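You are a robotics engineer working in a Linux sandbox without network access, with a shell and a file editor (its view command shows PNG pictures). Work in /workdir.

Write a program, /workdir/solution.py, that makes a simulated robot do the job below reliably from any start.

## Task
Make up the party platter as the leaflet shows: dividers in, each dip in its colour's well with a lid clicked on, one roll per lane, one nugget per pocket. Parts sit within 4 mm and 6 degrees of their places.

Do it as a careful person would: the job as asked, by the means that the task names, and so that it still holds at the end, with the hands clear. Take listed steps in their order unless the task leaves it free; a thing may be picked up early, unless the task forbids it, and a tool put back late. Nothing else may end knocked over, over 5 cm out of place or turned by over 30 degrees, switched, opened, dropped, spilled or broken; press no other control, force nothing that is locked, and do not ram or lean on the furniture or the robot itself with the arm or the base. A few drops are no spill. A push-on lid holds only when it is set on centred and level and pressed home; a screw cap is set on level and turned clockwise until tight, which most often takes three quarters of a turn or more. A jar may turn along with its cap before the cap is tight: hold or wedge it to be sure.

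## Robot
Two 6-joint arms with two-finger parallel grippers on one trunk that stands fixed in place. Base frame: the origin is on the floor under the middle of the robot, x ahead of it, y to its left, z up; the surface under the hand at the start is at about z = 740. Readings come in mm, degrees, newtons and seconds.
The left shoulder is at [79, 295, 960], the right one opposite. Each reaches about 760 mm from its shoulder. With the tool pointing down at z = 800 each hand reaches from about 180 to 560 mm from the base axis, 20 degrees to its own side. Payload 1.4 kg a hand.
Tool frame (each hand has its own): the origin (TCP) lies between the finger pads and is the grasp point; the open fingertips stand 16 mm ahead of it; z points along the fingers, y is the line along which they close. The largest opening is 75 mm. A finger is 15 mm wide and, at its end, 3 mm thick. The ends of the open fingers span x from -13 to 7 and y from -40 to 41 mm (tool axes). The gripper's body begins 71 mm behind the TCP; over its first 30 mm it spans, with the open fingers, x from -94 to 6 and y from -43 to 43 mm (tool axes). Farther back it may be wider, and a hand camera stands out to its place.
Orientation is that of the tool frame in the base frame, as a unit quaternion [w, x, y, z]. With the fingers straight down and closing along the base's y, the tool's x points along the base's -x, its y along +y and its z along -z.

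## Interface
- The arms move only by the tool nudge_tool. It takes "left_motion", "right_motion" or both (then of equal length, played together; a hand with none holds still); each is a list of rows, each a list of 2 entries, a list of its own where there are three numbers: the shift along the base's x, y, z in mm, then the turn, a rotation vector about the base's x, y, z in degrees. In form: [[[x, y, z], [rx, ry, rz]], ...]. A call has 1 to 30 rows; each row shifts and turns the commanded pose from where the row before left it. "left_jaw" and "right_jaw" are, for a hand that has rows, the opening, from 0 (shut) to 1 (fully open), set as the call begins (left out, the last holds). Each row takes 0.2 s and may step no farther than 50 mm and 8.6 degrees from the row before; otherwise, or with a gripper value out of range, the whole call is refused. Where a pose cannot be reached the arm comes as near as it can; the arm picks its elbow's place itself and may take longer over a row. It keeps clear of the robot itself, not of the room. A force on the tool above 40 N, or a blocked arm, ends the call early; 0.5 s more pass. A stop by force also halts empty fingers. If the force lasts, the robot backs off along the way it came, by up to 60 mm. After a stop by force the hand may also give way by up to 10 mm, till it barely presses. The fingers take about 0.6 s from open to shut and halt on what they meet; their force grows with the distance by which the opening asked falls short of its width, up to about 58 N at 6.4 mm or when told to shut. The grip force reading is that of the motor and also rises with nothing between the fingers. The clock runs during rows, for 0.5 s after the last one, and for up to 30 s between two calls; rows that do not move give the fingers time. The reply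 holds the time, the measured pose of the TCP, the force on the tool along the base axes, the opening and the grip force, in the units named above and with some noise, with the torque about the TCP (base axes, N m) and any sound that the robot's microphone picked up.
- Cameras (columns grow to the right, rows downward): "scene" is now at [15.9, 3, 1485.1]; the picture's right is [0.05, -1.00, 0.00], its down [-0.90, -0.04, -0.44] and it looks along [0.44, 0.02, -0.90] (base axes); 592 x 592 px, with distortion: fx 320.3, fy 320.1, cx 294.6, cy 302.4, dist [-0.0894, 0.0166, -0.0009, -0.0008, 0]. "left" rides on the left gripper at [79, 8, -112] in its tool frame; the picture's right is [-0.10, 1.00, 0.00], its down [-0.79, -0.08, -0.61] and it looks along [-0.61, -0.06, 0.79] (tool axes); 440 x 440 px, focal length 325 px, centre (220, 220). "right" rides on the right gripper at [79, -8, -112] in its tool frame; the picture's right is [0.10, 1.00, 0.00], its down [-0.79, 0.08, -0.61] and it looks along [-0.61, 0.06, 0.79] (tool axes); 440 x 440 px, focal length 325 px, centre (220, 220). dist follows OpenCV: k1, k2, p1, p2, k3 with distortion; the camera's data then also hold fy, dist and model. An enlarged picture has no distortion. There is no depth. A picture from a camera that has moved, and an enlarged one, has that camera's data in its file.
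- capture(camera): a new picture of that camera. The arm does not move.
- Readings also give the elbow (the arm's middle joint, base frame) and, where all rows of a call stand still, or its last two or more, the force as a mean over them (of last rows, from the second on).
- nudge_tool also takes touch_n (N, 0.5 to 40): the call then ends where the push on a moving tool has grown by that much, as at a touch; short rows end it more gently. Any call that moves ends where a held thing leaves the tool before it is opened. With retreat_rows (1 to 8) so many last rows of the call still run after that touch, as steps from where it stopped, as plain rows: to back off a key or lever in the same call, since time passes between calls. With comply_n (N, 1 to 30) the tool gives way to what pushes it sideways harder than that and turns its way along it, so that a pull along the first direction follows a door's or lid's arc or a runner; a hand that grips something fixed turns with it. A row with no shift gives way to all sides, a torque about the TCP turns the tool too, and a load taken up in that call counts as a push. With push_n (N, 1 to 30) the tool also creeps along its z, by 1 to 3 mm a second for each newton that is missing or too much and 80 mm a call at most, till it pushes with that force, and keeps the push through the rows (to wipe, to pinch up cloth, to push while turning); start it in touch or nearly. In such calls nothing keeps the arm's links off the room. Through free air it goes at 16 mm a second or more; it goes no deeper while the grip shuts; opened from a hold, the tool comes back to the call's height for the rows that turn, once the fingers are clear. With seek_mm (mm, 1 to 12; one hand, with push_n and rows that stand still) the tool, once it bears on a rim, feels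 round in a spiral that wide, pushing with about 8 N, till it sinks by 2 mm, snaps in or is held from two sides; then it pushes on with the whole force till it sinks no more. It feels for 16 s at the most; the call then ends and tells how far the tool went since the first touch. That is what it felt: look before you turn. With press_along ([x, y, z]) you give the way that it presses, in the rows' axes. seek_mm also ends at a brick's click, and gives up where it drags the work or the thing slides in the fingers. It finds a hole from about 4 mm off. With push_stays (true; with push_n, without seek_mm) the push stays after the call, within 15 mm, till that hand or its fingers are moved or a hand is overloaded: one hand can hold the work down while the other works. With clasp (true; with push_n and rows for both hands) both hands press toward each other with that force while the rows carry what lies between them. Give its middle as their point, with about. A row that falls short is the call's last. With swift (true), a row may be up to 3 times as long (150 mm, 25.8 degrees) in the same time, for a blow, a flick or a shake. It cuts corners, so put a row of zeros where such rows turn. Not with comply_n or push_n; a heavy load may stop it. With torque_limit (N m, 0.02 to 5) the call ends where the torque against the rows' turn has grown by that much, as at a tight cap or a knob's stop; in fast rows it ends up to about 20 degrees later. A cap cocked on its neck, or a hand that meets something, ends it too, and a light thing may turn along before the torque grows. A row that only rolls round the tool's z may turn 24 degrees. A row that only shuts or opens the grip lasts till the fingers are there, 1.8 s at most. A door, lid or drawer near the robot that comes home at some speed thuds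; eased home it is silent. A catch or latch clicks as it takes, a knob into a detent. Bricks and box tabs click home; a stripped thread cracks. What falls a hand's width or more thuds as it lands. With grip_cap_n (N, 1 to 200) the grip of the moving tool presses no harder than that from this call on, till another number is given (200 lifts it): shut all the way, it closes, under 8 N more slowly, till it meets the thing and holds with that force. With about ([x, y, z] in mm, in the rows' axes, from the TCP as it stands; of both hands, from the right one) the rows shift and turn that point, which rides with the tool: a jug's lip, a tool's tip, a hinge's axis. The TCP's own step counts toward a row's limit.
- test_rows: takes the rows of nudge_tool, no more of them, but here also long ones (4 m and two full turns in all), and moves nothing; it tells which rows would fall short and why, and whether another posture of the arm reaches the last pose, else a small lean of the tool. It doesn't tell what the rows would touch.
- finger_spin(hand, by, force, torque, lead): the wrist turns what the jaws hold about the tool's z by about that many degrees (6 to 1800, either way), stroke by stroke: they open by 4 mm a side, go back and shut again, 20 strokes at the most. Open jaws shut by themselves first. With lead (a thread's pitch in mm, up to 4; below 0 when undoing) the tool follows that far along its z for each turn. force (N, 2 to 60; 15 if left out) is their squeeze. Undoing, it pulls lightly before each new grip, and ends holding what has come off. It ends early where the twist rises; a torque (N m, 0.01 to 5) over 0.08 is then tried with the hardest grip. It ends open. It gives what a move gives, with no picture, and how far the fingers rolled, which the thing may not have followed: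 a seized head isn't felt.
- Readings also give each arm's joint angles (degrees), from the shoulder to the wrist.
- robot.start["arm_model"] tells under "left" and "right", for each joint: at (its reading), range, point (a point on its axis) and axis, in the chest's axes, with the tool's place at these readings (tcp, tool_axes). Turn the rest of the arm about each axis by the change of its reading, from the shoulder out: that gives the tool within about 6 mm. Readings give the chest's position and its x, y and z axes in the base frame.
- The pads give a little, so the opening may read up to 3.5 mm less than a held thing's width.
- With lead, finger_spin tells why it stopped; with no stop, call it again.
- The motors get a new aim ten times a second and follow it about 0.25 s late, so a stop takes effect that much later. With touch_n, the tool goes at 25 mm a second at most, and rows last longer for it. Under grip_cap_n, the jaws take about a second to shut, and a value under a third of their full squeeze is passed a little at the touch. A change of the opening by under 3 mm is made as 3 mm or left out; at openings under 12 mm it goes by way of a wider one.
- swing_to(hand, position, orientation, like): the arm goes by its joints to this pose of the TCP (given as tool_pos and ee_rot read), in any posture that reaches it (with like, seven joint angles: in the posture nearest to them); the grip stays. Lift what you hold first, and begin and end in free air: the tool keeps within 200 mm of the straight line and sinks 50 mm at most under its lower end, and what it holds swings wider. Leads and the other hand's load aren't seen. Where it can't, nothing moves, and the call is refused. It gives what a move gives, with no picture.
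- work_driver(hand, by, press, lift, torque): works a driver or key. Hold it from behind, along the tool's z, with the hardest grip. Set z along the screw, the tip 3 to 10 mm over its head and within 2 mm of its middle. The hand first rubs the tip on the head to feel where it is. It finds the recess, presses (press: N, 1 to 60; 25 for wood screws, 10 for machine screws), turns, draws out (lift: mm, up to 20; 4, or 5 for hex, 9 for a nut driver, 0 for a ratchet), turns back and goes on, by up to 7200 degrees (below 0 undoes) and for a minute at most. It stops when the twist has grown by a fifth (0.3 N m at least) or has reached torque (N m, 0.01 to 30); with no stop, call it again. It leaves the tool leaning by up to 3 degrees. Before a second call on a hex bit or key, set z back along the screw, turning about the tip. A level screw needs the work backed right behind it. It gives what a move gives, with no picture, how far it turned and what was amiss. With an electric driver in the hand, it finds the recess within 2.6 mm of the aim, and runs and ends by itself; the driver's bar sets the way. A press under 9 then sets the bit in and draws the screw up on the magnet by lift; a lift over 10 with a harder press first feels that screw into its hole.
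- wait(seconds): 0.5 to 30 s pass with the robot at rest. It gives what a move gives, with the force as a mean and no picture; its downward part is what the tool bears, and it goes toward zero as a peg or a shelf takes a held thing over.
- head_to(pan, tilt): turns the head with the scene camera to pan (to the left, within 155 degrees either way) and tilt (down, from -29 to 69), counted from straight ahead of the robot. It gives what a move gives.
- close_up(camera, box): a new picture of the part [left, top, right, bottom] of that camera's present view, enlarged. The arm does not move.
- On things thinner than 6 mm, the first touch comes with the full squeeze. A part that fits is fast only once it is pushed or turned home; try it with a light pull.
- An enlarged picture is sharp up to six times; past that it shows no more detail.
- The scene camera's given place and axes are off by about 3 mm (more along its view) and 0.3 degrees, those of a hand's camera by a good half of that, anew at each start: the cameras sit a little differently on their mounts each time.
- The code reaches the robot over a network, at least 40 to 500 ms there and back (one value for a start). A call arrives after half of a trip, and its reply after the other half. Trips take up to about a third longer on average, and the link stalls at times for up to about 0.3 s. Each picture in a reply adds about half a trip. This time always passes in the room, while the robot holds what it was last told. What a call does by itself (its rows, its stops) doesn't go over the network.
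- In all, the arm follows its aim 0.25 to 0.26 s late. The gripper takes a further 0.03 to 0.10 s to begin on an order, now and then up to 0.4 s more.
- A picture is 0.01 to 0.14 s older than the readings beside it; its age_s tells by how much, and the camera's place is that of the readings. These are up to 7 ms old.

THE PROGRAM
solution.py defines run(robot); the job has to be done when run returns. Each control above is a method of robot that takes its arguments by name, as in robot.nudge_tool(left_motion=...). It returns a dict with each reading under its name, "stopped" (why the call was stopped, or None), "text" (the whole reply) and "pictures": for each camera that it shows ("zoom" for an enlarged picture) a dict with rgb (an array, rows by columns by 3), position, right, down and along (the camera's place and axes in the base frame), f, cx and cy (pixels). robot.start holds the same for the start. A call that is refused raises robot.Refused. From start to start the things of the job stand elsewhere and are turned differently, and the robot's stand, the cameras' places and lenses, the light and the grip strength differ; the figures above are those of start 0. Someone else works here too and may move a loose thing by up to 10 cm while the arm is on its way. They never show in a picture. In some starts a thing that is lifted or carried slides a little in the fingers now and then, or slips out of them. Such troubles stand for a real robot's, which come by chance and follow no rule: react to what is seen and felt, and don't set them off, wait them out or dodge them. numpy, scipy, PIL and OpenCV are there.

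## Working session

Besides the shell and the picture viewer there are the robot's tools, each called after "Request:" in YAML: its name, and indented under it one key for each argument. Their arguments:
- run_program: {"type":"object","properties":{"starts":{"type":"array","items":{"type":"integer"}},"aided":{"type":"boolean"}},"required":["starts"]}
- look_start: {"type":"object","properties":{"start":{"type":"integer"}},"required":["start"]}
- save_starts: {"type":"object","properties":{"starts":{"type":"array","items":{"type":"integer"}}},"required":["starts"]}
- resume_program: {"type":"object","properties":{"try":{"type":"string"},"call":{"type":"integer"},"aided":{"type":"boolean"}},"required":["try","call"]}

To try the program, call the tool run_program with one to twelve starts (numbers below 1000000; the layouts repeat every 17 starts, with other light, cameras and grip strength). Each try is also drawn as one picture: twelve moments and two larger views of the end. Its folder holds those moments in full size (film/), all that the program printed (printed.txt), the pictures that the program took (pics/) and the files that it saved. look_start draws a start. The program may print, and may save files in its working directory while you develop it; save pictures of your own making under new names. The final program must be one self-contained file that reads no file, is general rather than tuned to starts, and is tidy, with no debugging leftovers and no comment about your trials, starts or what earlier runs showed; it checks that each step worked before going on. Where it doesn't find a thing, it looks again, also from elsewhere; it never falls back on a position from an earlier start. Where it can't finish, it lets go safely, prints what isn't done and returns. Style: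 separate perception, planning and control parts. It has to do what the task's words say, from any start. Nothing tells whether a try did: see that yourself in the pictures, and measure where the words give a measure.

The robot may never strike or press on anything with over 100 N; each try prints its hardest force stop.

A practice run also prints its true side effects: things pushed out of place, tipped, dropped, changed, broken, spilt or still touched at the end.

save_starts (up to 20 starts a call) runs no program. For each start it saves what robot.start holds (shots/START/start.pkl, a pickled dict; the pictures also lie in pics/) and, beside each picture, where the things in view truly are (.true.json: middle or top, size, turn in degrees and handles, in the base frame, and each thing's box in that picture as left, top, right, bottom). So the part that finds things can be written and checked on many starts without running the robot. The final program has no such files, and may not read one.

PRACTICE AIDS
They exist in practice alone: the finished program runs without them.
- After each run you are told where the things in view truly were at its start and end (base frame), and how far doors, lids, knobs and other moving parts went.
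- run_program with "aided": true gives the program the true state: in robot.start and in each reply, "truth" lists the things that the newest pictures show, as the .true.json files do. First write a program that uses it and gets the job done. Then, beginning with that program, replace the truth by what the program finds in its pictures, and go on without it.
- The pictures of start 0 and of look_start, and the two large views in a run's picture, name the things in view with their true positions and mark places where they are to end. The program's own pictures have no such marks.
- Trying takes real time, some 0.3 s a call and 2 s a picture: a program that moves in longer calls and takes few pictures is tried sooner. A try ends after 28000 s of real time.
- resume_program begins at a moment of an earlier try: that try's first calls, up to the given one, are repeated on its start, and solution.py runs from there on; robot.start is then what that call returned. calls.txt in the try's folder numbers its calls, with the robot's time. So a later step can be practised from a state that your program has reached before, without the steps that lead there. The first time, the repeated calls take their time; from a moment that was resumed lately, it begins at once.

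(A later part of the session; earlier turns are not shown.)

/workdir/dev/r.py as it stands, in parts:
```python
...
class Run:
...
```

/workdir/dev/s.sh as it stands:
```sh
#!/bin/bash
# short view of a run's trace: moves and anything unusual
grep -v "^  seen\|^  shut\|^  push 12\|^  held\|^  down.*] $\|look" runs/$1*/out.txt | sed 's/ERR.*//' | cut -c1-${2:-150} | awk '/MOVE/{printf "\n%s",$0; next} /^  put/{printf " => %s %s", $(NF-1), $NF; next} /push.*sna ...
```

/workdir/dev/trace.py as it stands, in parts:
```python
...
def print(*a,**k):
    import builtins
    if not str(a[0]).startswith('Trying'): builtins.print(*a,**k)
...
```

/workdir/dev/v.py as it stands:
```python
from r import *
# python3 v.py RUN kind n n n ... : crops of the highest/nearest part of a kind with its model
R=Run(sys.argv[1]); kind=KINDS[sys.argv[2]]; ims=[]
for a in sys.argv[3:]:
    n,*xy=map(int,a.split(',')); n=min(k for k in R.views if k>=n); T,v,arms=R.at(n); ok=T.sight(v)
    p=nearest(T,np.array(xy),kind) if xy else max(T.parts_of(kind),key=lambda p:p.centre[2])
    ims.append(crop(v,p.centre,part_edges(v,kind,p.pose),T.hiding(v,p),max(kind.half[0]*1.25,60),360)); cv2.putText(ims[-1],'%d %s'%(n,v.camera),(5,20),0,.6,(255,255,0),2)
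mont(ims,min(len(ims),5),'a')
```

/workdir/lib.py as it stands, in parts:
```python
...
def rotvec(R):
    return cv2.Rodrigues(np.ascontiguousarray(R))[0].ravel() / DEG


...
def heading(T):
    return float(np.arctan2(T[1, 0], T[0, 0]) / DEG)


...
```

Request:
run_program:
  starts: [0,1,9,2,5,6,16,11]
  aided: true

```text
start 0: the program ran to its end; ended at 1928 s after 922 calls; force stops 0; side effects: none; picture: runs/025_start0/film.png
truly, at the start (base frame, mm): party platter middle [350.0, -16.0, 755.0], turned -90.0 degrees; platter divider middle [345.0, -393.0, 767.0], turned -90.0 degrees; platter divider middle [345.0, -439.0, 767.0], turned -90.0 degrees; golden spring roll middle [177.0, 400.0, 760.0], turned 90.0 degrees; golden spring roll middle [239.0, 393.0, 760.0], turned 90.0 degrees; golden spring roll middle [316.0, 351.0, 760.0], turned -89.0 degrees; golden spring roll middle [374.0, 357.0, 760.0], turned -93.0 degrees; golden spring roll middle [432.0, 351.0, 760.0], turned -88.0 degrees; golden spring roll middle [490.0, 357.0, 760.0], turned -91.0 degrees; golden nugget middle [217.0, 282.0, 759.0], turned -3.0 degrees; golden nugget middle [254.0, 195.0, 759.0], turned -100.0 degrees; golden nugget middle [316.0, 220.0, 759.0], turned 92.0 degrees; golden nugget middle [374.0, 228.0, 759.0], turned -87.0 degrees; golden nugget middle [626.0, 238.0, 751.0], turned -133.0 degrees; golden nugget middle [490.0, 228.0, 759.0], turned -94.0 degrees; chilli dip cup middle [335.0, -239.0, 764.0], turned -90.0 degrees
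truly, at the end (base frame, mm): party platter middle [351.0, -16.0, 755.0], turned -90.0 degrees; platter divider middle [351.0, 27.0, 765.0], turned -90.0 degrees; platter divider middle [350.0, -58.0, 765.0], turned -90.0 degrees; golden spring roll middle [252.0, 92.0, 758.0], turned -89.0 degrees; golden spring roll middle [290.0, 89.0, 758.0], turned 89.0 degrees; golden spring roll middle [409.0, 90.0, 758.0], turned -90.0 degrees; golden spring roll middle [330.0, 89.0, 758.0], turned -91.0 degrees; golden spring roll middle [370.0, 89.0, 758.0], turned -90.0 degrees; golden spring roll middle [447.0, 89.0, 758.0], turned -91.0 degrees; golden nugget middle [349.0, -93.0, 757.0], turned 179.0 degrees; golden nugget middle [430.0, -153.0, 757.0], turned 179.0 degrees; golden nugget middle [270.0, -152.0, 757.0], turned -180.0 degrees; golden nugget middle [428.0, -94.0, 757.0], turned 1.0 degrees; golden nugget middle [274.0, -93.0, 757.0], turned -180.0 degrees; golden nugget middle [351.0, -152.0, 757.0], turned -176.0 degrees; chilli dip cup middle [272.0, -16.0, 762.0], turned -88.0 degrees
The platter is made up.

start 1: the program ran to its end; ended at 1806 s after 776 calls; force stops 0; side effects: none; picture: runs/025_start1/film.png
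truly, at the start (base frame, mm): party platter middle [409.0, -13.0, 755.0], turned -90.0 degrees; platter divider middle [445.0, -393.0, 767.0], turned -90.0 degrees; platter divider middle [445.0, -439.0, 767.0], turned -90.0 degrees; golden spring roll middle [294.0, 422.0, 760.0], turned 90.0 degrees; golden spring roll middle [342.0, 377.0, 760.0], turned -91.0 degrees; golden spring roll middle [400.0, 372.0, 760.0], turned -88.0 degrees; golden spring roll middle [458.0, 380.0, 760.0], turned -92.0 degrees; golden spring roll middle [516.0, 375.0, 760.0], turned -87.0 degrees; golden spring roll middle [594.0, 432.0, 760.0], turned 0.0 degrees; golden nugget middle [287.0, 239.0, 759.0], turned -84.0 degrees; golden nugget middle [401.0, 244.0, 759.0], turned -124.0 degrees; golden nugget middle [461.0, 251.0, 759.0], turned -86.0 degrees; golden nugget middle [548.0, 245.0, 759.0], turned 143.0 degrees; golden nugget middle [753.0, 226.0, 751.0], turned 60.0 degrees; chilli dip cup middle [477.0, -246.0, 764.0], turned -152.0 degrees; mustard dip cup middle [563.0, -241.0, 764.0], turned 57.0 degrees
truly, at the end (base frame, mm): party platter middle [409.0, -13.0, 755.0], turned -90.0 degrees; platter divider middle [408.0, 29.0, 765.0], turned -90.0 degrees; platter divider middle [445.0, -439.0, 767.0], turned -90.0 degrees; golden spring roll middle [507.0, 93.0, 758.0], turned 90.0 degrees; golden spring roll middle [469.0, 91.0, 758.0], turned -90.0 degrees; golden spring roll middle [390.0, 91.0, 758.0], turned -90.0 degrees; golden spring roll middle [427.0, 94.0, 758.0], turned -91.0 degrees; golden spring roll middle [350.0, 92.0, 758.0], turned -90.0 degrees; golden spring roll middle [311.0, 94.0, 758.0], turned -89.0 degrees; golden nugget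 middle [487.0, -151.0, 757.0], turned 178.0 degrees; golden nugget middle [328.0, -149.0, 757.0], turned 179.0 degrees; golden nugget middle [409.0, -148.0, 757.0], turned -1.0 degrees; golden nugget middle [409.0, -91.0, 757.0], turned -3.0 degrees; golden nugget middle [489.0, -93.0, 757.0], turned 178.0 degrees; golden nugget middle [331.0, -93.0, 757.0], turned -180.0 degrees; chilli dip cup middle [330.0, -14.0, 762.0], turned -154.0 degrees
Not done: divider 2

start 9: the program ran to its end; ended at 2948 s after 1281 calls; force stops 0; side effects: none; picture: runs/025_start9/film.png
truly, at the start (base frame, mm): party platter middle [400.0, -16.0, 755.0], turned -90.0 degrees; platter divider middle [389.0, -405.0, 767.0], turned -88.0 degrees; platter divider middle [391.0, -451.0, 767.0], turned -88.0 degrees; golden spring roll middle [299.0, 443.0, 752.0], turned -1.0 degrees; golden spring roll middle [304.0, 357.0, 760.0], turned -92.0 degrees; golden spring roll middle [362.0, 351.0, 760.0], turned -89.0 degrees; golden spring roll middle [420.0, 357.0, 760.0], turned -93.0 degrees; golden spring roll middle [478.0, 351.0, 760.0], turned -88.0 degrees; golden spring roll middle [536.0, 358.0, 760.0], turned -91.0 degrees; golden nugget middle [237.0, 309.0, 759.0], turned 138.0 degrees; golden nugget middle [294.0, 236.0, 759.0], turned -1.0 degrees; golden nugget middle [362.0, 220.0, 759.0], turned 92.0 degrees; golden nugget middle [420.0, 228.0, 759.0], turned -87.0 degrees; golden nugget middle [564.0, 243.0, 759.0], turned -162.0 degrees; golden nugget middle [768.0, 246.0, 751.0], turned 137.0 degrees; chilli dip cup middle [373.0, -252.0, 764.0], turned -88.0 degrees
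truly, at the end (base frame, mm): party platter middle [400.0, -15.0, 755.0], turned -90.0 degrees; platter divider middle [400.0, 27.0, 765.0], turned -90.0 degrees; platter divider middle [401.0, -57.0, 765.0], turned -90.0 degrees; golden spring roll middle [302.0, 90.0, 758.0], turned -91.0 degrees; golden spring roll middle [380.0, 89.0, 758.0], turned -90.0 degrees; golden spring roll middle [500.0, 91.0, 758.0], turned -91.0 degrees; golden spring roll middle [341.0, 90.0, 758.0], turned -90.0 degrees; golden spring roll middle [420.0, 92.0, 758.0], turned -91.0 degrees; golden spring roll middle [461.0, 89.0, 758.0], turned -91.0 degrees; golden nugget middle [321.0, -153.0, 757.0], turned 0.0 degrees; golden nugget middle [399.0, -94.0, 757.0], turned -178.0 degrees; golden nugget middle [477.0, -152.0, 757.0], turned -3.0 degrees; golden nugget middle [399.0, -150.0, 757.0], turned -177.0 degrees; golden nugget middle [479.0, -92.0, 757.0], turned -178.0 degrees; golden nugget middle [322.0, -93.0, 757.0], turned -179.0 degrees; chilli dip cup middle [322.0, -16.0, 762.0], turned -89.0 degrees
The platter is made up.

start 2: the program ran to its end; ended at 1441 s after 681 calls; force stops 0; side effects: none; picture: runs/025_start2/film.png
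truly, at the start (base frame, mm): party platter middle [350.0, 34.0, 755.0], turned -90.0 degrees; platter divider middle [345.0, -343.0, 767.0], turned -90.0 degrees; platter divider middle [345.0, -389.0, 767.0], turned -90.0 degrees; golden spring roll middle [200.0, 401.0, 760.0], turned -87.0 degrees; golden spring roll middle [258.0, 407.0, 760.0], turned -92.0 degrees; golden spring roll middle [316.0, 401.0, 760.0], turned -89.0 degrees; golden spring roll middle [374.0, 407.0, 760.0], turned -93.0 degrees; golden spring roll middle [434.0, 466.0, 760.0], turned -78.0 degrees; golden spring roll middle [494.0, 471.0, 760.0], turned -86.0 degrees; golden nugget middle [200.0, 270.0, 759.0], turned -85.0 degrees; golden nugget middle [258.0, 278.0, 759.0], turned -96.0 degrees; golden nugget middle [316.0, 270.0, 759.0], turned 92.0 degrees; golden nugget middle [374.0, 278.0, 759.0], turned -87.0 degrees; golden nugget middle [462.0, 269.0, 759.0], turned 19.0 degrees; golden nugget middle [628.0, 313.0, 751.0], turned 85.0 degrees; chilli dip cup middle [335.0, -189.0, 764.0], turned -90.0 degrees
truly, at the end (base frame, mm): party platter middle [350.0, 34.0, 755.0], turned -90.0 degrees; platter divider middle [349.0, 76.0, 765.0], turned -90.0 degrees; platter divider middle [349.0, -8.0, 765.0], turned -90.0 degrees; golden spring roll middle [251.0, 139.0, 758.0], turned -91.0 degrees; golden spring roll middle [290.0, 140.0, 758.0], turned -90.0 degrees; golden spring roll middle [447.0, 141.0, 758.0], turned -90.0 degrees; golden spring roll middle [370.0, 139.0, 758.0], turned -90.0 degrees; golden spring roll middle [330.0, 138.0, 758.0], turned -89.0 degrees; golden spring roll middle [409.0, 140.0, 758.0], turned -89.0 degrees; golden nugget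 middle [350.0, -46.0, 757.0], turned 180.0 degrees; golden nugget middle [350.0, -104.0, 757.0], turned 180.0 degrees; golden nugget middle [430.0, -45.0, 757.0], turned 179.0 degrees; golden nugget middle [273.0, -102.0, 757.0], turned -1.0 degrees; golden nugget middle [428.0, -101.0, 757.0], turned -2.0 degrees; golden nugget middle [271.0, -43.0, 757.0], turned 177.0 degrees; chilli dip cup middle [272.0, 33.0, 762.0], turned -91.0 degrees
The platter is made up.

start 5: the program ran to its end; ended at 1717 s after 787 calls; force stops 0; side effects: none; picture: runs/025_start5/film.png
truly, at the start (base frame, mm): party platter middle [342.0, 49.0, 755.0], turned -89.0 degrees; platter divider middle [345.0, -343.0, 767.0], turned -90.0 degrees; platter divider middle [345.0, -389.0, 767.0], turned -90.0 degrees; golden spring roll middle [179.0, 472.0, 760.0], turned 108.0 degrees; golden spring roll middle [241.0, 430.0, 760.0], turned -88.0 degrees; golden spring roll middle [299.0, 428.0, 760.0], turned -85.0 degrees; golden spring roll middle [356.0, 438.0, 760.0], turned -89.0 degrees; golden spring roll middle [415.0, 435.0, 760.0], turned -84.0 degrees; golden spring roll middle [531.0, 482.0, 752.0], turned 119.0 degrees; golden nugget middle [192.0, 290.0, 759.0], turned -81.0 degrees; golden nugget middle [249.0, 301.0, 759.0], turned -92.0 degrees; golden nugget middle [307.0, 297.0, 759.0], turned 96.0 degrees; golden nugget middle [365.0, 309.0, 759.0], turned -83.0 degrees; golden nugget middle [472.0, 347.0, 759.0], turned -7.0 degrees; golden nugget middle [563.0, 336.0, 751.0], turned 159.0 degrees; chilli dip cup middle [335.0, -189.0, 764.0], turned -90.0 degrees
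truly, at the end (base frame, mm): party platter middle [342.0, 48.0, 755.0], turned -89.0 degrees; platter divider middle [343.0, 6.0, 765.0], turned -89.0 degrees; platter divider middle [340.0, 90.0, 765.0], turned -89.0 degrees; golden spring roll middle [241.0, 151.0, 758.0], turned 91.0 degrees; golden spring roll middle [322.0, 154.0, 758.0], turned -90.0 degrees; golden spring roll middle [399.0, 154.0, 758.0], turned -89.0 degrees; golden spring roll middle [361.0, 152.0, 758.0], turned -89.0 degrees; golden spring roll middle [438.0, 156.0, 758.0], turned -88.0 degrees; golden spring roll middle [280.0, 152.0, 758.0], turned 91.0 degrees; golden nugget middle [341.0, -29.0, 757.0], turned -179.0 degrees; golden nugget middle [422.0, -29.0, 757.0], turned -178.0 degrees; golden nugget middle [266.0, -89.0, 757.0], turned -178.0 degrees; golden nugget middle [342.0, -87.0, 757.0], turned -1.0 degrees; golden nugget middle [422.0, -86.0, 757.0], turned 2.0 degrees; golden nugget middle [264.0, -31.0, 757.0], turned 179.0 degrees; chilli dip cup middle [264.0, 46.0, 762.0], turned -89.0 degrees
Not done: lid 3

start 6: the program ran to its end; ended at 1907 s after 896 calls; force stops 0; side effects: none; picture: runs/025_start6/film.png
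truly, at the start (base frame, mm): party platter middle [347.0, 46.0, 755.0], turned -93.0 degrees; platter divider middle [338.0, -362.0, 767.0], turned -86.0 degrees; platter divider middle [342.0, -408.0, 767.0], turned -86.0 degrees; golden spring roll middle [183.0, 421.0, 760.0], turned -85.0 degrees; golden spring roll middle [241.0, 428.0, 760.0], turned -90.0 degrees; golden spring roll middle [299.0, 424.0, 760.0], turned -87.0 degrees; golden spring roll middle [357.0, 432.0, 760.0], turned -91.0 degrees; golden spring roll middle [415.0, 428.0, 760.0], turned -86.0 degrees; golden spring roll middle [509.0, 462.0, 759.0], turned -33.0 degrees; golden nugget middle [187.0, 332.0, 759.0], turned -88.0 degrees; golden nugget middle [183.0, 269.0, 759.0], turned 169.0 degrees; golden nugget middle [302.0, 270.0, 759.0], turned 177.0 degrees; golden nugget middle [346.0, 340.0, 759.0], turned -175.0 degrees; golden nugget middle [419.0, 297.0, 759.0], turned 88.0 degrees; golden nugget middle [632.0, 260.0, 751.0], turned -89.0 degrees; chilli dip cup middle [317.0, -210.0, 764.0], turned -86.0 degrees
truly, at the end (base frame, mm): party platter middle [347.0, 45.0, 755.0], turned -93.0 degrees; platter divider middle [349.0, 87.0, 765.0], turned -93.0 degrees; platter divider middle [344.0, 4.0, 765.0], turned -93.0 degrees; golden spring roll middle [255.0, 159.0, 758.0], turned -94.0 degrees; golden spring roll middle [333.0, 153.0, 758.0], turned -94.0 degrees; golden spring roll middle [372.0, 150.0, 758.0], turned -93.0 degrees; golden spring roll middle [451.0, 147.0, 758.0], turned -94.0 degrees; golden spring roll middle [411.0, 149.0, 758.0], turned -93.0 degrees; golden spring roll middle [293.0, 153.0, 758.0], turned -93.0 degrees; golden nugget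 middle [344.0, -33.0, 757.0], turned 180.0 degrees; golden nugget middle [421.0, -37.0, 757.0], turned -3.0 degrees; golden nugget middle [341.0, -91.0, 757.0], turned 179.0 degrees; golden nugget middle [418.0, -93.0, 757.0], turned 178.0 degrees; golden nugget middle [261.0, -85.0, 757.0], turned 179.0 degrees; golden nugget middle [265.0, -28.0, 757.0], turned 176.0 degrees; chilli dip cup middle [269.0, 49.0, 762.0], turned -88.0 degrees
Not done: lid 3

start 16: the program ran to its end; ended at 6126 s after 2997 calls; force stops 0; side effects: none; picture: runs/025_start16/film.png
truly, at the start (base frame, mm): party platter middle [376.0, 31.0, 755.0], turned -88.0 degrees; platter divider middle [327.0, -355.0, 767.0], turned -89.0 degrees; platter divider middle [328.0, -401.0, 767.0], turned -89.0 degrees; golden spring roll middle [243.0, 420.0, 760.0], turned -88.0 degrees; golden spring roll middle [302.0, 418.0, 760.0], turned -85.0 degrees; golden spring roll middle [359.0, 429.0, 760.0], turned -89.0 degrees; golden spring roll middle [417.0, 427.0, 760.0], turned -84.0 degrees; golden spring roll middle [475.0, 437.0, 760.0], turned -87.0 degrees; golden nugget middle [184.0, 327.0, 759.0], turned 95.0 degrees; golden nugget middle [249.0, 280.0, 759.0], turned -83.0 degrees; golden nugget middle [312.0, 288.0, 759.0], turned 96.0 degrees; golden nugget middle [369.0, 300.0, 759.0], turned -83.0 degrees; golden nugget middle [417.0, 338.0, 759.0], turned -81.0 degrees; chilli dip cup middle [314.0, -201.0, 764.0], turned -89.0 degrees; mustard dip cup middle [493.0, -303.0, 764.0], turned 9.0 degrees; plum dip cup middle [192.0, -191.0, 764.0], turned 178.0 degrees
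truly, at the end (base frame, mm): party platter middle [388.0, 22.0, 755.0], turned -88.0 degrees; platter divider middle [404.0, -60.0, 761.0], turned 2.0 degrees; platter divider middle [386.0, 64.0, 765.0], turned -88.0 degrees; golden spring roll middle [325.0, 124.0, 758.0], turned -89.0 degrees; golden spring roll middle [403.0, 128.0, 758.0], turned -89.0 degrees; golden spring roll middle [482.0, 130.0, 758.0], turned -88.0 degrees; golden spring roll middle [364.0, 126.0, 758.0], turned -88.0 degrees; golden spring roll middle [444.0, 130.0, 758.0], turned -88.0 degrees; golden nugget middle [184.0, 327.0, 759.0], turned 95.0 degrees; golden nugget middle [316.0, -117.0, 757.0], turned 1.0 degrees; golden nugget middle [303.0, 290.0, 759.0], turned 120.0 degrees; golden nugget middle [371.0, 315.0, 759.0], turned -86.0 degrees; golden nugget middle [472.0, -112.0, 757.0], turned 0.0 degrees; golden nugget middle [394.0, -115.0, 757.0], turned -179.0 degrees; chilli dip cup middle [310.0, 19.0, 762.0], turned -87.0 degrees; mustard dip cup middle [388.0, 22.0, 762.0], turned 10.0 degrees
Giving up: the left arm was stopped: out of reach
Not done: divider 2
Not done: roll 6
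Not done: nugget 4
Not done: nugget 5
Not done: nugget 6

start 11: the program ran to its end; ended at 1954 s after 960 calls; force stops 0; side effects: none; picture: runs/025_start11/film.png
truly, at the start (base frame, mm): party platter middle [384.0, -8.0, 755.0], turned -89.0 degrees; platter divider middle [393.0, -404.0, 767.0], turned -90.0 degrees; platter divider middle [393.0, -450.0, 767.0], turned -90.0 degrees; golden spring roll middle [229.0, 432.0, 760.0], turned -102.0 degrees; golden spring roll middle [301.0, 379.0, 760.0], turned -94.0 degrees; golden spring roll middle [361.0, 333.0, 760.0], turned -88.0 degrees; golden spring roll middle [416.0, 375.0, 760.0], turned -95.0 degrees; golden spring roll middle [474.0, 367.0, 760.0], turned -90.0 degrees; golden spring roll middle [532.0, 370.0, 760.0], turned -93.0 degrees; golden nugget middle [226.0, 218.0, 759.0], turned -81.0 degrees; golden nugget middle [225.0, 299.0, 759.0], turned 108.0 degrees; golden nugget middle [354.0, 240.0, 759.0], turned 90.0 degrees; golden nugget middle [412.0, 246.0, 759.0], turned -89.0 degrees; golden nugget middle [525.0, 243.0, 759.0], turned -63.0 degrees; golden nugget middle [702.0, 308.0, 751.0], turned -4.0 degrees; chilli dip cup middle [344.0, -248.0, 764.0], turned 55.0 degrees
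truly, at the end (base frame, mm): party platter middle [384.0, -8.0, 755.0], turned -89.0 degrees; platter divider middle [383.0, 34.0, 765.0], turned -89.0 degrees; platter divider middle [386.0, -50.0, 765.0], turned -89.0 degrees; golden spring roll middle [283.0, 98.0, 758.0], turned 91.0 degrees; golden spring roll middle [322.0, 97.0, 758.0], turned -90.0 degrees; golden spring roll middle [441.0, 98.0, 758.0], turned -90.0 degrees; golden spring roll middle [361.0, 97.0, 758.0], turned -89.0 degrees; golden spring roll middle [480.0, 99.0, 758.0], turned -89.0 degrees; golden spring roll middle [402.0, 97.0, 758.0], turned -89.0 degrees; golden nugget middle [466.0, -145.0, 757.0], turned 178.0 degrees; golden nugget middle [385.0, -86.0, 757.0], turned 2.0 degrees; golden nugget middle [307.0, -146.0, 757.0], turned 3.0 degrees; golden nugget middle [464.0, -84.0, 757.0], turned -2.0 degrees; golden nugget middle [386.0, -143.0, 757.0], turned 3.0 degrees; golden nugget middle [308.0, -87.0, 757.0], turned -1.0 degrees; chilli dip cup middle [306.0, -9.0, 762.0], turned 59.0 degrees
The platter is made up.
```

```bash
cd /workdir; dev/s.sh 025_start1 170 | head -24; echo; dev/s.sh 025_start5 170 | head -40 | grep -v "roll\|nugget"
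```

```text
runs/025_start1/out.txt:#32 survey [2, 3, 3, 6, 6]
runs/025_start1/out.txt:ready [2, 3, 3, 6, 6] platter [408.4 -14.1   0.1] offsets [-1.8  2.4 -0.0] [ 1.6 -1.1  5.4]
runs/025_start1/out.txt:#32 t75 MOVE r divider(442,-394)->(408,28) c1.6 y0 t15 l0 a-47 g4/19/14
runs/025_start1/out.txt:#34 t87 MOVE r divider(440,-440)->(408,28) c2.5 y0 t15 l0 a-62 g4/19/14
runs/025_start1/out.txt:#36 t90 MOVE r divider(442,-391)->(408,28) c8.9 y0 t5 l0 a-15 g4/14/14
runs/025_start1/out.txt:  put #68 (74, 75) [-0.4 -0.6  0.0] [ 0.7  0.1] 
runs/025_start1/out.txt:#68 t152 MOVE r dip(340,-239)->(486,-14) c0.4 y-75 t-10 l0 a0 g50/66/60
runs/025_start1/out.txt:  put #95 (105, 109) [ 0.1  1.2  0.7] [ 1.4  0.6] 
runs/025_start1/out.txt:#95 t216 MOVE r dip(562,-241)->(408,-13) c0.2 y-105 t0 l0 a0 g50/66/60
runs/025_start1/out.txt:  put #119 (96, 115) [-0.7 -0.0  0.4] [ 0.8  0.8] 
runs/025_start1/out.txt:#119 t266 MOVE r dip(477,-246)->(330,-14) c0.0 y0 t0 l0 a0 g51/66/60
runs/025_start1/out.txt:#132 SETBACK the right arm was stopped: stopped in row 9 (right hand): the held thing left the tool; the commanded pose is now the measured one (7
runs/025_start1/out.txt:#138 survey [2, 3, 3, 6, 6]
runs/025_start1/out.txt:#138 t304 MOVE r dip(479,-246)->(330,-14) c0.0 y90 t0 l0 a0 g51/66/60
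runs/025_start1/out.txt:  put #163 (116, 119) [-0.7 -0.2  1.5] [ 1.6  1.2] 
runs/025_start1/out.txt:#163 t360 MOVE r lid(355,-316)->(486,-13) c0.8 y-75 t-10 l0 a0 g56/72/62
runs/025_start1/out.txt:  tips up #174 [ 0.1 -0.0  1.2]
runs/025_start1/out.txt:  put #187 (119, 120) [-0.2  1.1  0.9] [ 1.5  1.2]  snap
runs/025_start1/out.txt:#200 t444 MOVE r lid(529,-324)->(408,-13) c0.2 y45 t5 l0 a0 g57/72/66
runs/025_start1/out.txt:  put #222 (118, 120) [-1.6 -0.8  0.9] [ 2.0  0.9]  snap
runs/025_start1/out.txt:#237 t500 MOVE r lid(434,-326)->(330,-14) c0.2 y45 t0 l0 a0 g57/72/66
runs/025_start1/out.txt:  put #260 (117, 120) [-0.8 -0.1  1.3] [ 1.5  1.2]  snap
runs/025_start1/out.txt:#275 t623 MOVE l roll(291,419)->(506,92) c1.3 y0 t0 l0 a0 g28/43/33


#32 survey [2, 3, 3, 5, 4]
ready [2, 3, 3, 6, 6] platter [ 342.0   48.6    1.0] offsets [-1.1  0.2  0.2] [ 2.5 -0.9 -5.1]
#38 t71 MOVE r divider(347,-389)->(341,90) c0.5 y0 t15 l0 a-2 g4/19/14
  down #63 6 miss [ 1.0 -0.5 22.3 -0.1 -0.4  0.2] JAM => 0.6 0.1]
#84 t177 MOVE r divider(347,-343)->(341,5) c0.5 y0 t15 l0 a-2 g4/19/14 => 1.2 0.2]
#117 t248 MOVE r dip(240,-189)->(418,49) c0.1 y-60 t0 l0 a0 g50/66/60 => 1.4 0.9]
#144 t309 MOVE r dip(430,-188)->(340,48) c0.0 y0 t0 l0 a0 g51/66/60 => 1.1 0.9]
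#168 t357 MOVE r dip(333,-190)->(262,46) c0.0 y0 t0 l0 a0 g51/66/60 => 0.8 0.9]
#192 t404 MOVE r lid(310,-271)->(418,49) c0.5 y-90 t0 l0 a0 g57/72/62
  tips up #202 [ 1.1 -0.3  1.7] => 1.4 0.4] snap
#231 t461 MOVE r lid(395,-266)->(340,48) c0.2 y90 t0 l0 a0 g57/72/66 => 0.3 0.7] snap
#269 t552 MOVE r lid(200,-292)->(262,47) c1.1 y-30 t-15 l0 a0 g56/72/62
  reply #293 {'heard': 'snap'} => 1.3 0.5]
  push 22 None [-0.2 -0.6 -0.7 -0.5  0.5 -0.0] [0.0, 3.5, 22.1]  
  push 30 None [-0.6  0.5 -1.6  0.1  0.3  0.1] [-1.2, 5.0, 30.1]  
  push 22 None [-0.1 -0.4 -0.8 -0.7  0.8 -0.1] [-0.7, 5.6, 23.3]  
  push 30 None [-0.2  0.6 -1.8  0.1  0.7  0.1] [-1.5, 4.0, 30.0]  
  push 22 None [-0.2 -0.3 -0.7 -0.7  0.8 -0.1] [0.8, 1.6, 22.5]  
  push 30 None [-0.5  0.0 -1.4  0.2  0.3 -0.0] [-1.9, 5.7, 29.2]  
  push 22 None [-0.4 -0.4 -0.7 -0.6  0.7 -0.1] [-1.5, 3.4, 22.9]  
  push 30 None [ 0.0  0.1 -1.3 -0.2  0.7 -0.1] [-0.8, 5.6, 29.8]  
  push 22 None [-0.3 -0.3 -0.9 -0.5  0.6 -0.0] [-1.2, 4.3, 22.5]  
  push 30 None [-0.4  0.1 -1.8  0.1  0.4  0.0] [-1.4, 5.5, 29.4]  
  sight #478 left False (26, 29) [ 0.0  0.0  0.0] => 1.8 3.7]
  tips up #541 [ 0.3  0.1  2.0] => 0.3 0.5]
  tips up #569 [-0.7  1.3  0.3] => 2.2 2.9]
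  tips up #597 [-0.4  0.5  1.1] => 0.3 0.6]
```

```bash
cd /workdir; mv runs/025_start16 runs/025_startg; head -20 runs/025_start1/out.txt | cut -c1-200; grep -n "survey\|END" runs/025_start1/out.txt | cut -c1-100; cd dev; python3 v.py 025_start1 divider 34,442,-394 36,440,-440 38,442,-394
```

```text
#32 survey [2, 3, 3, 6, 6]
ready [2, 3, 3, 6, 6] platter [408.4 -14.1   0.1] offsets [-1.8  2.4 -0.0] [ 1.6 -1.1  5.4]
#32 t75 MOVE r divider(442,-394)->(408,28) c1.6 y0 t15 l0 a-47 g4/19/14
  seen #34 [-0.6  2.4  0.2 -0.9 -4.9  2.9] (39, 39) ERR [-2.7  1.4 -0.0] yaw 0 tilt 0
#34 t87 MOVE r divider(440,-440)->(408,28) c2.5 y0 t15 l0 a-62 g4/19/14
  seen #36 [ 2.5  1.4  0.2 -1.1 -6.6  4.0] (42, 42) ERR [-2.4 -0.1  0.0] yaw -0 tilt 0
#36 t90 MOVE r divider(442,-391)->(408,28) c8.9 y0 t5 l0 a-15 g4/14/14
  seen #38 [ 1.1 -0.4  0.0 -0.0 -0.0 -0.0] (36, 36) ERR [-1.5  1.0  0.0] yaw 0 tilt 0
  down #46 8 miss [ 0.5 -0.4  0.8 -0.3  0.1  0.0] 
  shut 2.9 57.2
  held #53 [-2.3 -0.8  1.2  0.4  0.2  0.0] ('divider', 47, 56) platter (208, 210) ERR [-0.4 -1.6  0.1] yaw 0 tilt 0
  down #63 10 miss [-0.2 -0.3  0.3 -0.1  0.1  0.1] 
  put #68 (74, 75) [-0.4 -0.6  0.0] [ 0.7  0.1] ERR [ 0.0 -1.6  0.0] yaw 0 tilt 0
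#68 t152 MOVE r dip(340,-239)->(486,-14) c0.4 y-75 t-10 l0 a0 g50/66/60
  seen #71 [-2.5  0.6 -0.9  0.1 -1.1 -0.0] (63, 71) 
  down #79 8 miss [-0.3  0.2  0.2  0.0  0.2  0.2] 
  shut 49.6 12.7
  held #84 [-0.9  0.9  0.2 -0.3 -0.9  0.2] ('dip', 89, 99) platter (174, 179) 
  down #92 8 miss [ 1.1  0.3  1.4  0.2 -0.2  0.3] 
  put #95 (105, 109) [ 0.1  1.2  0.7] [ 1.4  0.6] 
1:#32 survey [2, 3, 3, 6, 6]
34:#138 survey [2, 3, 3, 6, 6]
184:#644 survey [2, 3, 3, 6, 6]
189:#664 survey [2, 3, 3, 6, 6]
194:#683 survey [2, 3, 3, 6, 6]
200:#702 survey [2, 3, 3, 6, 6]
217:#761 survey [2, 3, 3, 6, 6]
223:#773 survey [2, 3, 3, 6, 6]
224:#776 survey [2, 3, 3, 6, 6]
225:END #776 t 1803.2 [('d', 1.3, 0.4), None, ('d', 1.2, 1.5), ('d', 1.0, 0.9), ('d', 1.1, 0.7), ('l
```

```bash
cd /workdir/dev; cat > x6.py <<'EOF'
from r import *
for name in sys.argv[1:]:
    R=Run(name); B,L,C,_=R.dev['world']; print(name,[(b[:2,3],round(heading(b),1)) for b in B],L[:2,3],[(c[:3,3],rotvec(c[:3,:3])) for c in C])
EOF
python3 x6.py 025_start{0,1,2,5,6,9,11,g}
```

```text
025_start0 [(array([ 343.2,  296.4]), 0.0), (array([ 345.2, -331.6]), 0.0)] [545.2 -26.6] [(array([ 341.2, -440.3,  766.8]), array([ 0.4,  5.3, -3.3])), (array([ 344.8, -394.0,  766.8]), array([ 0.9,  3.0, -1.7]))]
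025_start1 [(array([ 427.4,  317.9]), 1.5), (array([ 444.4, -331.1]), 0.5)] [665.4 -72.1] [(array([ 440.1, -440.5,  766.8]), array([ 1.1,  6.5, -4.1])), (array([ 442.9, -394.1,  766.8]), array([ 1.0,  4.9, -2.7]))]
025_start2 [(array([ 347.7,  344.7]), -0.5), (array([ 346.7, -281.3]), 0.0)] [ 563.7   34.7] [(array([ 347.4, -344.8,  766.9]), array([ 0.2,  2.2, -1.2])), (array([ 347.4, -390.9,  766.9]), array([ 0.4,  2.1, -1.3]))]
025_start5 [(array([ 331.0,  375.6]), 4.0), (array([ 347.0, -280.4]), 0.5)] [ 461.0  104.6] [(array([ 347.8, -389.9,  766.9]), array([ 0.4,  2.2, -1.1])), (array([ 347.1, -343.3,  766.8]), array([ 0.9,  2.8, -1.3]))]
025_start6 [(array([ 327.5,  370.4]), 1.5), (array([ 333.5, -300.6]), 4.5)] [556.5  -3.6] [(array([ 339.2, -363.3,  766.8]), array([ 0.4,  2.5,  3.0])), (array([ 343.0, -409.4,  766.8]), array([ 0.4,  2.2,  3.0]))]
025_start9 [(array([ 390.1,  297.4]), 0.0), (array([ 389.1, -342.6]), 2.5)] [515.1 -11.6] [(array([ 394.1, -405.6,  766.9]), array([-0.0,  1.7,  1.5])), (array([ 396.1, -452.0,  766.9]), array([-0.1,  1.5,  1.5]))]
025_start11 [(array([ 384.9,  315.5]), -2.0), (array([ 394.9, -341.5]), 0.0)] [ 601.9   40.5] [(array([ 393.4, -450.4,  766.8]), array([ 1.1,  4.9, -3.1])), (array([ 396.6, -404.1,  766.9]), array([ 0.5,  2.0, -1.0]))]
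025_startg [(array([ 331.1,  365.2]), 5.0), (array([ 330.1, -293.8]), 1.5)] [ 549.1    6.2] [(array([ 332.3, -402.7,  766.8]), array([ 0.9,  2.5, -0.1])), (array([ 281.7, -357.9,  766.9]), array([-0.0,  0.4,  1.2]))]
```

```bash
cd /workdir; dev/s.sh 025_start6 150 | grep -v "tips up.*\] *$" | cut -c1-150 | head -48
```

```text
#33 survey [2, 3, 3, 5, 4]
ready [2, 3, 3, 6, 6] platter [346.5  45.4  -3.1] offsets [ 0.3  0.1 -0.3] [-1.9 -0.5  3.0]
#35 t73 MOVE r divider(339,-363)->(348,87) c0.5 y0 t15 l0 a-2 g4/19/14
  down #62 9 miss [-0.5 -0.6 22.1 -0.1 -0.1  0.0] JAM
  down #73 6 miss [ 1.7 -0.4 21.9 -0.0 -0.5 -0.1] JAM
  down #87 9 miss [ 2.4  0.9 22.0  0.4 -0.5 -0.0] JAM => 1.8 0.0]
#109 t212 MOVE r divider(342,-407)->(344,2) c0.5 y0 t15 l0 a-2 g4/19/14
  down #135 6 miss [ 2.5 -0.3 21.0  0.0 -0.8 -0.0] JAM
  down #146 6 miss [ 2.4  0.4 21.1  0.4 -0.6  0.1] JAM
  down #156 6 miss [ 1.8  0.1 21.4  0.2 -0.5  0.1] JAM
  down #167 6 miss [ 2.0  0.2 21.1  0.1 -0.6  0.0] JAM
  down #179 7 miss [ 1.1  0.7 21.9  0.3 -0.3 -0.0] JAM
  down #190 6 miss [-0.3 -0.9 21.1 -0.1 -0.2  0.1] JAM
#192 SETBACK the divider does not go in (32, 32)
#201 survey [2, 3, 3, 6, 6]
  down #219 11 miss [ 3.4  1.8 10.9  0.3 -0.7 -0.1] JAM
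  push 9 None [-0.1 -0.2  0.1  2.9  0.9  0.0] [-2.2, -3.6, 11.2]   => 1.0 0.1]
#241 t472 MOVE r dip(221,-217)->(424,40) c0.7 y-60 t-10 l0 a0 g50/66/60 => 1.6 1.1]
#268 t535 MOVE r dip(410,-203)->(346,45) c0.0 y120 t0 l0 a0 g50/66/60 => 1.3 4.0]
#293 t589 MOVE r dip(315,-211)->(268,49) c0.0 y0 t0 l0 a0 g51/66/60 => 1.5 1.3]
#318 t639 MOVE r lid(322,-297)->(424,41) c0.5 y-60 t-10 l0 a0 g56/72/66
  down #336 6 miss [ 0.1  1.1  8.0  0.4  0.1 -0.0] JAM => 1.7 0.2] snap
#364 t710 MOVE r lid(447,-280)->(346,45) c0.2 y60 t5 l0 a0 g56/72/66 => 1.0 0.8] snap
#401 t797 MOVE r lid(188,-313)->(268,49) c3.1 y15 t-15 l0 a0 g56/72/66
  reply #423 {'heard': 'snap'} => 1.7 1.0]
  push 22 None [-0.1 -0.3 -0.8 -0.6  0.6  0.0] [0.4, 3.5, 22.0]  
  push 30 None [ 0.1  0.3 -1.5 -0.1  0.7 -0.1] [-0.8, 4.6, 30.1]  
  push 22 None [-0.0 -0.4 -1.0 -0.8  0.9 -0.0] [1.7, 3.6, 23.0]  
  push 30 None [ 0.0  0.5 -1.5 -0.1  0.7 -0.1] [-1.3, 4.7, 30.1]  
  push 22 None [-0.0 -0.3 -1.0 -0.5  0.7  0.2] [-1.6, 5.2, 22.3]  
  push 30 None [-0.1 -0.1 -1.0 -0.1  0.6  0.0] [-0.5, 6.9, 29.4]  
  push 22 None [-0.2 -0.2 -1.0 -0.5  0.6  0.0] [-1.9, 4.0, 21.7]  
  push 30 None [-0.1 -0.0 -1.0  0.2  0.4 -0.0] [-1.6, 4.8, 30.0]  
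  push 22 None [-0.4 -0.6 -1.1 -0.3  0.4  0.0] [-1.8, 3.4, 21.6]  
  push 30 None [ 0.2  0.3 -0.7 -0.4  0.8 -0.0] [-0.8, 4.2, 28.7]  
#492 t1025 MOVE l roll(355,429)->(450,145) c1.0 y0 t0 l0 a0 g28/43/33 => 1.8 2.9]
#517 t1075 MOVE l roll(414,426)->(411,147) c1.0 y180 t0 l0 a0 g28/43/33
#544 t1133 MOVE l roll(300,422)->(371,150) c1.1 y180 t0 l0 a0 g28/43/33 => 1.2 4.1]
#568 t1180 MOVE l roll(371,148)->(371,149) c3.2 y180 t0 l6 a0 g28/37/37
#570 t1183 MOVE l roll(449,147)->(449,145) c3.8 y180 t0 l0 a0 g28/33/33
#572 t1188 MOVE l roll(241,430)->(331,151) c0.9 y0 t0 l0 a0 g28/43/37 => 1.4 2.9]
#597 t1242 MOVE l roll(507,463)->(292,153) c2.5 y180 t20 l0 a3 g28/43/33 => 1.1 1.3]
#624 t1303 MOVE l roll(184,419)->(252,155) c5.7 y0 t0 l6 a30 g28/43/33 => 4.6 2.3]
#649 t1358 MOVE l roll(331,154)->(331,151) c3.5 y180 t0 l0 a0 g28/33/33
#652 t1368 MOVE l roll(255,158)->(252,155) c3.5 y180 t0 l0 a0 g28/33/33
#654 t1372 MOVE l roll(331,152)->(331,151) c3.5 y180 t0 l0 a0 g28/33/33
#656 t1376 MOVE l roll(255,157)->(252,155) c3.5 y180 t0 l0 a0 g28/33/33
```

```bash
cd /workdir; head -64 runs/025_startg/out.txt | cut -c1-180
```

```text
#32 survey [2, 3, 3, 5, 5]
ready [2, 3, 3, 6, 6] platter [ 376.1   30.2    2.1] offsets [-3.1 -1.6 -0.5] [-1.3  0.2  3.7]
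#34 t70 MOVE r divider(281,-357)->(374,72) c0.5 y0 t10 l0 a-16 g4/19/14
  seen #37 [-0.1  4.1  0.1  0.0 -0.4  0.2] (33, 35) 
  down #45 8 miss [ 0.4 -0.1  0.3 -0.3 -0.1 -0.1] 
  shut 3.2 43.4
  held #53 [ 0.5 -0.3  1.3 -0.1  0.5 -0.2] ('divider', 32, 60) platter (214, 214) 
  down #59 6 miss [ 3.6  3.2 21.8  0.6 -1.0  0.1] JAM
  held #63 [ 0.3  0.3  0.0 -0.0 -0.1 -0.1] ('divider', 28, 56) platter (205, 205) 
  down #71 8 miss [ 5.2  3.4 17.4  0.5 -1.6  0.1] JAM
  held #76 [ 0.7  0.6 -0.0 -0.2  0.0 -0.1] ('divider', 27, 57) platter (210, 210) 
  down #85 9 miss [ 4.4  2.0 18.1  0.4 -1.1 -0.1] JAM
  held #90 [-0.1 -0.2  0.4 -0.1 -0.0 -0.0] ('divider', 27, 55) platter (210, 210) 
  down #97 7 miss [ 3.7  2.2 18.0  0.7 -1.1 -0.2] JAM
  held #101 [ 0.0  0.2 -0.1 -0.1 -0.1 -0.1] ('divider', 26, 55) platter (202, 203) 
  down #108 7 miss [ 3.5  2.3 18.5  0.4 -1.0 -0.2] JAM
  held #113 [ 0.2  0.2  0.2 -0.1 -0.0 -0.1] ('divider', 28, 58) platter (211, 211) 
  down #121 8 miss [ 4.6  3.1 17.6  0.7 -1.2 -0.1] JAM
#123 SETBACK the divider does not go in (33, 35)
  held #125 [-0.8  0.1 -0.2 -0.1 -0.2 -0.0] ('divider', 12, 15) platter (211, 211) 
  gone #131 [('roll', array([ 176.3,  452.3,  758.6]))]
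#131 survey [2, 3, 3, 5, 6]
  held #137 [-1.2 -1.5 -0.4  0.5 -0.5  0.6] ('divider', 28, 56) platter (215, 215) 
  down #143 6 miss [ 2.8  2.8 21.8  0.5 -0.9 -0.1] JAM
  held #148 [-0.5 -0.4  0.3 -0.1 -0.1 -0.0] ('divider', 26, 56) platter (211, 211) 
  down #154 6 miss [ 2.6  2.1 21.6  0.1 -0.9 -0.0] JAM
  held #159 [-0.4 -0.1  0.1 -0.1 -0.1 -0.0] ('divider', 27, 57) platter (207, 207) 
  down #165 6 miss [ 3.6  3.0 21.4  0.9 -1.0  0.0] JAM
  held #170 [-0.5 -0.3  0.0 -0.1 -0.1  0.1] ('divider', 28, 59) platter (206, 207) 
  down #176 6 miss [ 3.1  3.3 21.8  0.7 -1.0  0.0] JAM
  held #181 [-0.5 -0.5  0.2 -0.1 -0.1  0.1] ('divider', 27, 59) platter (203, 203) 
  down #187 6 miss [ 3.8  3.1 21.5  0.7 -1.0 -0.1] JAM
  held #192 [ 0.6  0.6 -0.2 -0.1 -0.1 -0.2] ('divider', 27, 60) platter (206, 206) 
  down #202 10 miss [ 3.3  2.7 20.8  0.4 -1.0 -0.0] JAM
#204 SETBACK the divider does not go in (33, 35)
  held #206 [-0.6 -0.1 -0.2 -0.1 -0.2  0.0] ('divider', 12, 15) platter (206, 206) 
#212 survey [2, 3, 3, 5, 6]
  held #218 [-1.0 -0.7  0.3 -0.1 -0.1  0.0] ('divider', 27, 57) platter (206, 207) 
  down #226 8 miss [ 4.0  3.6 21.7  0.8 -1.2 -0.1] JAM
  held #230 [-0.5 -0.3 -0.0 -0.1 -0.1 -0.0] ('divider', 26, 56) platter (196, 196) 
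  down #236 6 miss [ 4.4  2.8 22.4  0.6 -1.0 -0.3] JAM
  held #241 [-0.2 -0.0  0.1 -0.1 -0.1 -0.0] ('divider', 26, 56) platter (197, 197) 
  down #248 7 miss [ 3.4  3.4 22.8  0.6 -0.8  0.0] JAM
  held #253 [-0.8 -0.4  0.2 -0.0 -0.1  0.0] ('divider', 26, 58) platter (197, 198) 
  down #264 11 miss [ 2.2  2.1 21.6  0.6 -0.7 -0.0] JAM
  held #269 [-0.2  0.0  0.1 -0.1 -0.1 -0.1] ('divider', 27, 58) platter (194, 194) 
  down #276 7 miss [ 4.6  2.9 17.8  0.8 -1.5 -0.1] JAM
  held #281 [ 0.4  0.5 -0.0 -0.1 -0.1 -0.1] ('divider', 27, 60) platter (196, 196) 
  down #288 7 miss [ 2.7  0.5 17.3  0.1 -0.9 -0.1] JAM
#290 SETBACK the divider does not go in (33, 35)
  held #292 [ 4.4  2.4 -2.0  1.0  1.3 -0.1] ('divider', 16, 21) platter (196, 196) 
#298 survey [2, 3, 3, 5, 6]
  held #301 [-0.4 -0.2  0.0 -0.1  0.0  0.2] ('divider', 14, 20) platter (461, 461) 
  down #311 10 miss [ 3.2 -0.7 12.6  0.1 -0.3 -0.1] JAM
  push 9 None [-1.0  0.7 -0.3 -0.0 -3.4  0.5] [1.5, 0.1, 11.7]  
  held #315 [ 0.2 -0.2 -0.2  0.1  0.1  0.5] ('divider', 11, 18) platter (461, 461) 
  down #325 10 miss [ 1.1 -1.2 11.4  0.2  0.1 -0.1] JAM
  push 9 None [ -2.5   0.6 -10.5  -0.7  -3.2   0.3] [-0.6, -1.1, -0.9] stopped in row 10 (right hand): it sank and bears again, or is held from two sides; the commanded pose is now
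  put #329 (33, 35) [ -94.7 -427.3    2.0] [ 437.7    0.6] 
#329 t622 MOVE r divider(332,-399)->(374,72) c0.8 y0 t15 l0 a-17 g4/19/14
  seen #331 [-3.9 -0.9 -0.0 -0.0  0.1 -0.4] (34, 34) ERR [ 0.8  0.6 -0.0] yaw 0 tilt 0
  down #339 8 miss [-0.8  0.1  0.4 -0.0 -0.1 -0.2] 
  shut 3.2 41.6
  held #347 [ 1.1 -0.7 -0.3  0.8  0.5  0.1] ('divider', 47, 52) platter (207, 208) ERR [-0.4 -1.3  0.0] yaw 0 tilt 1
```

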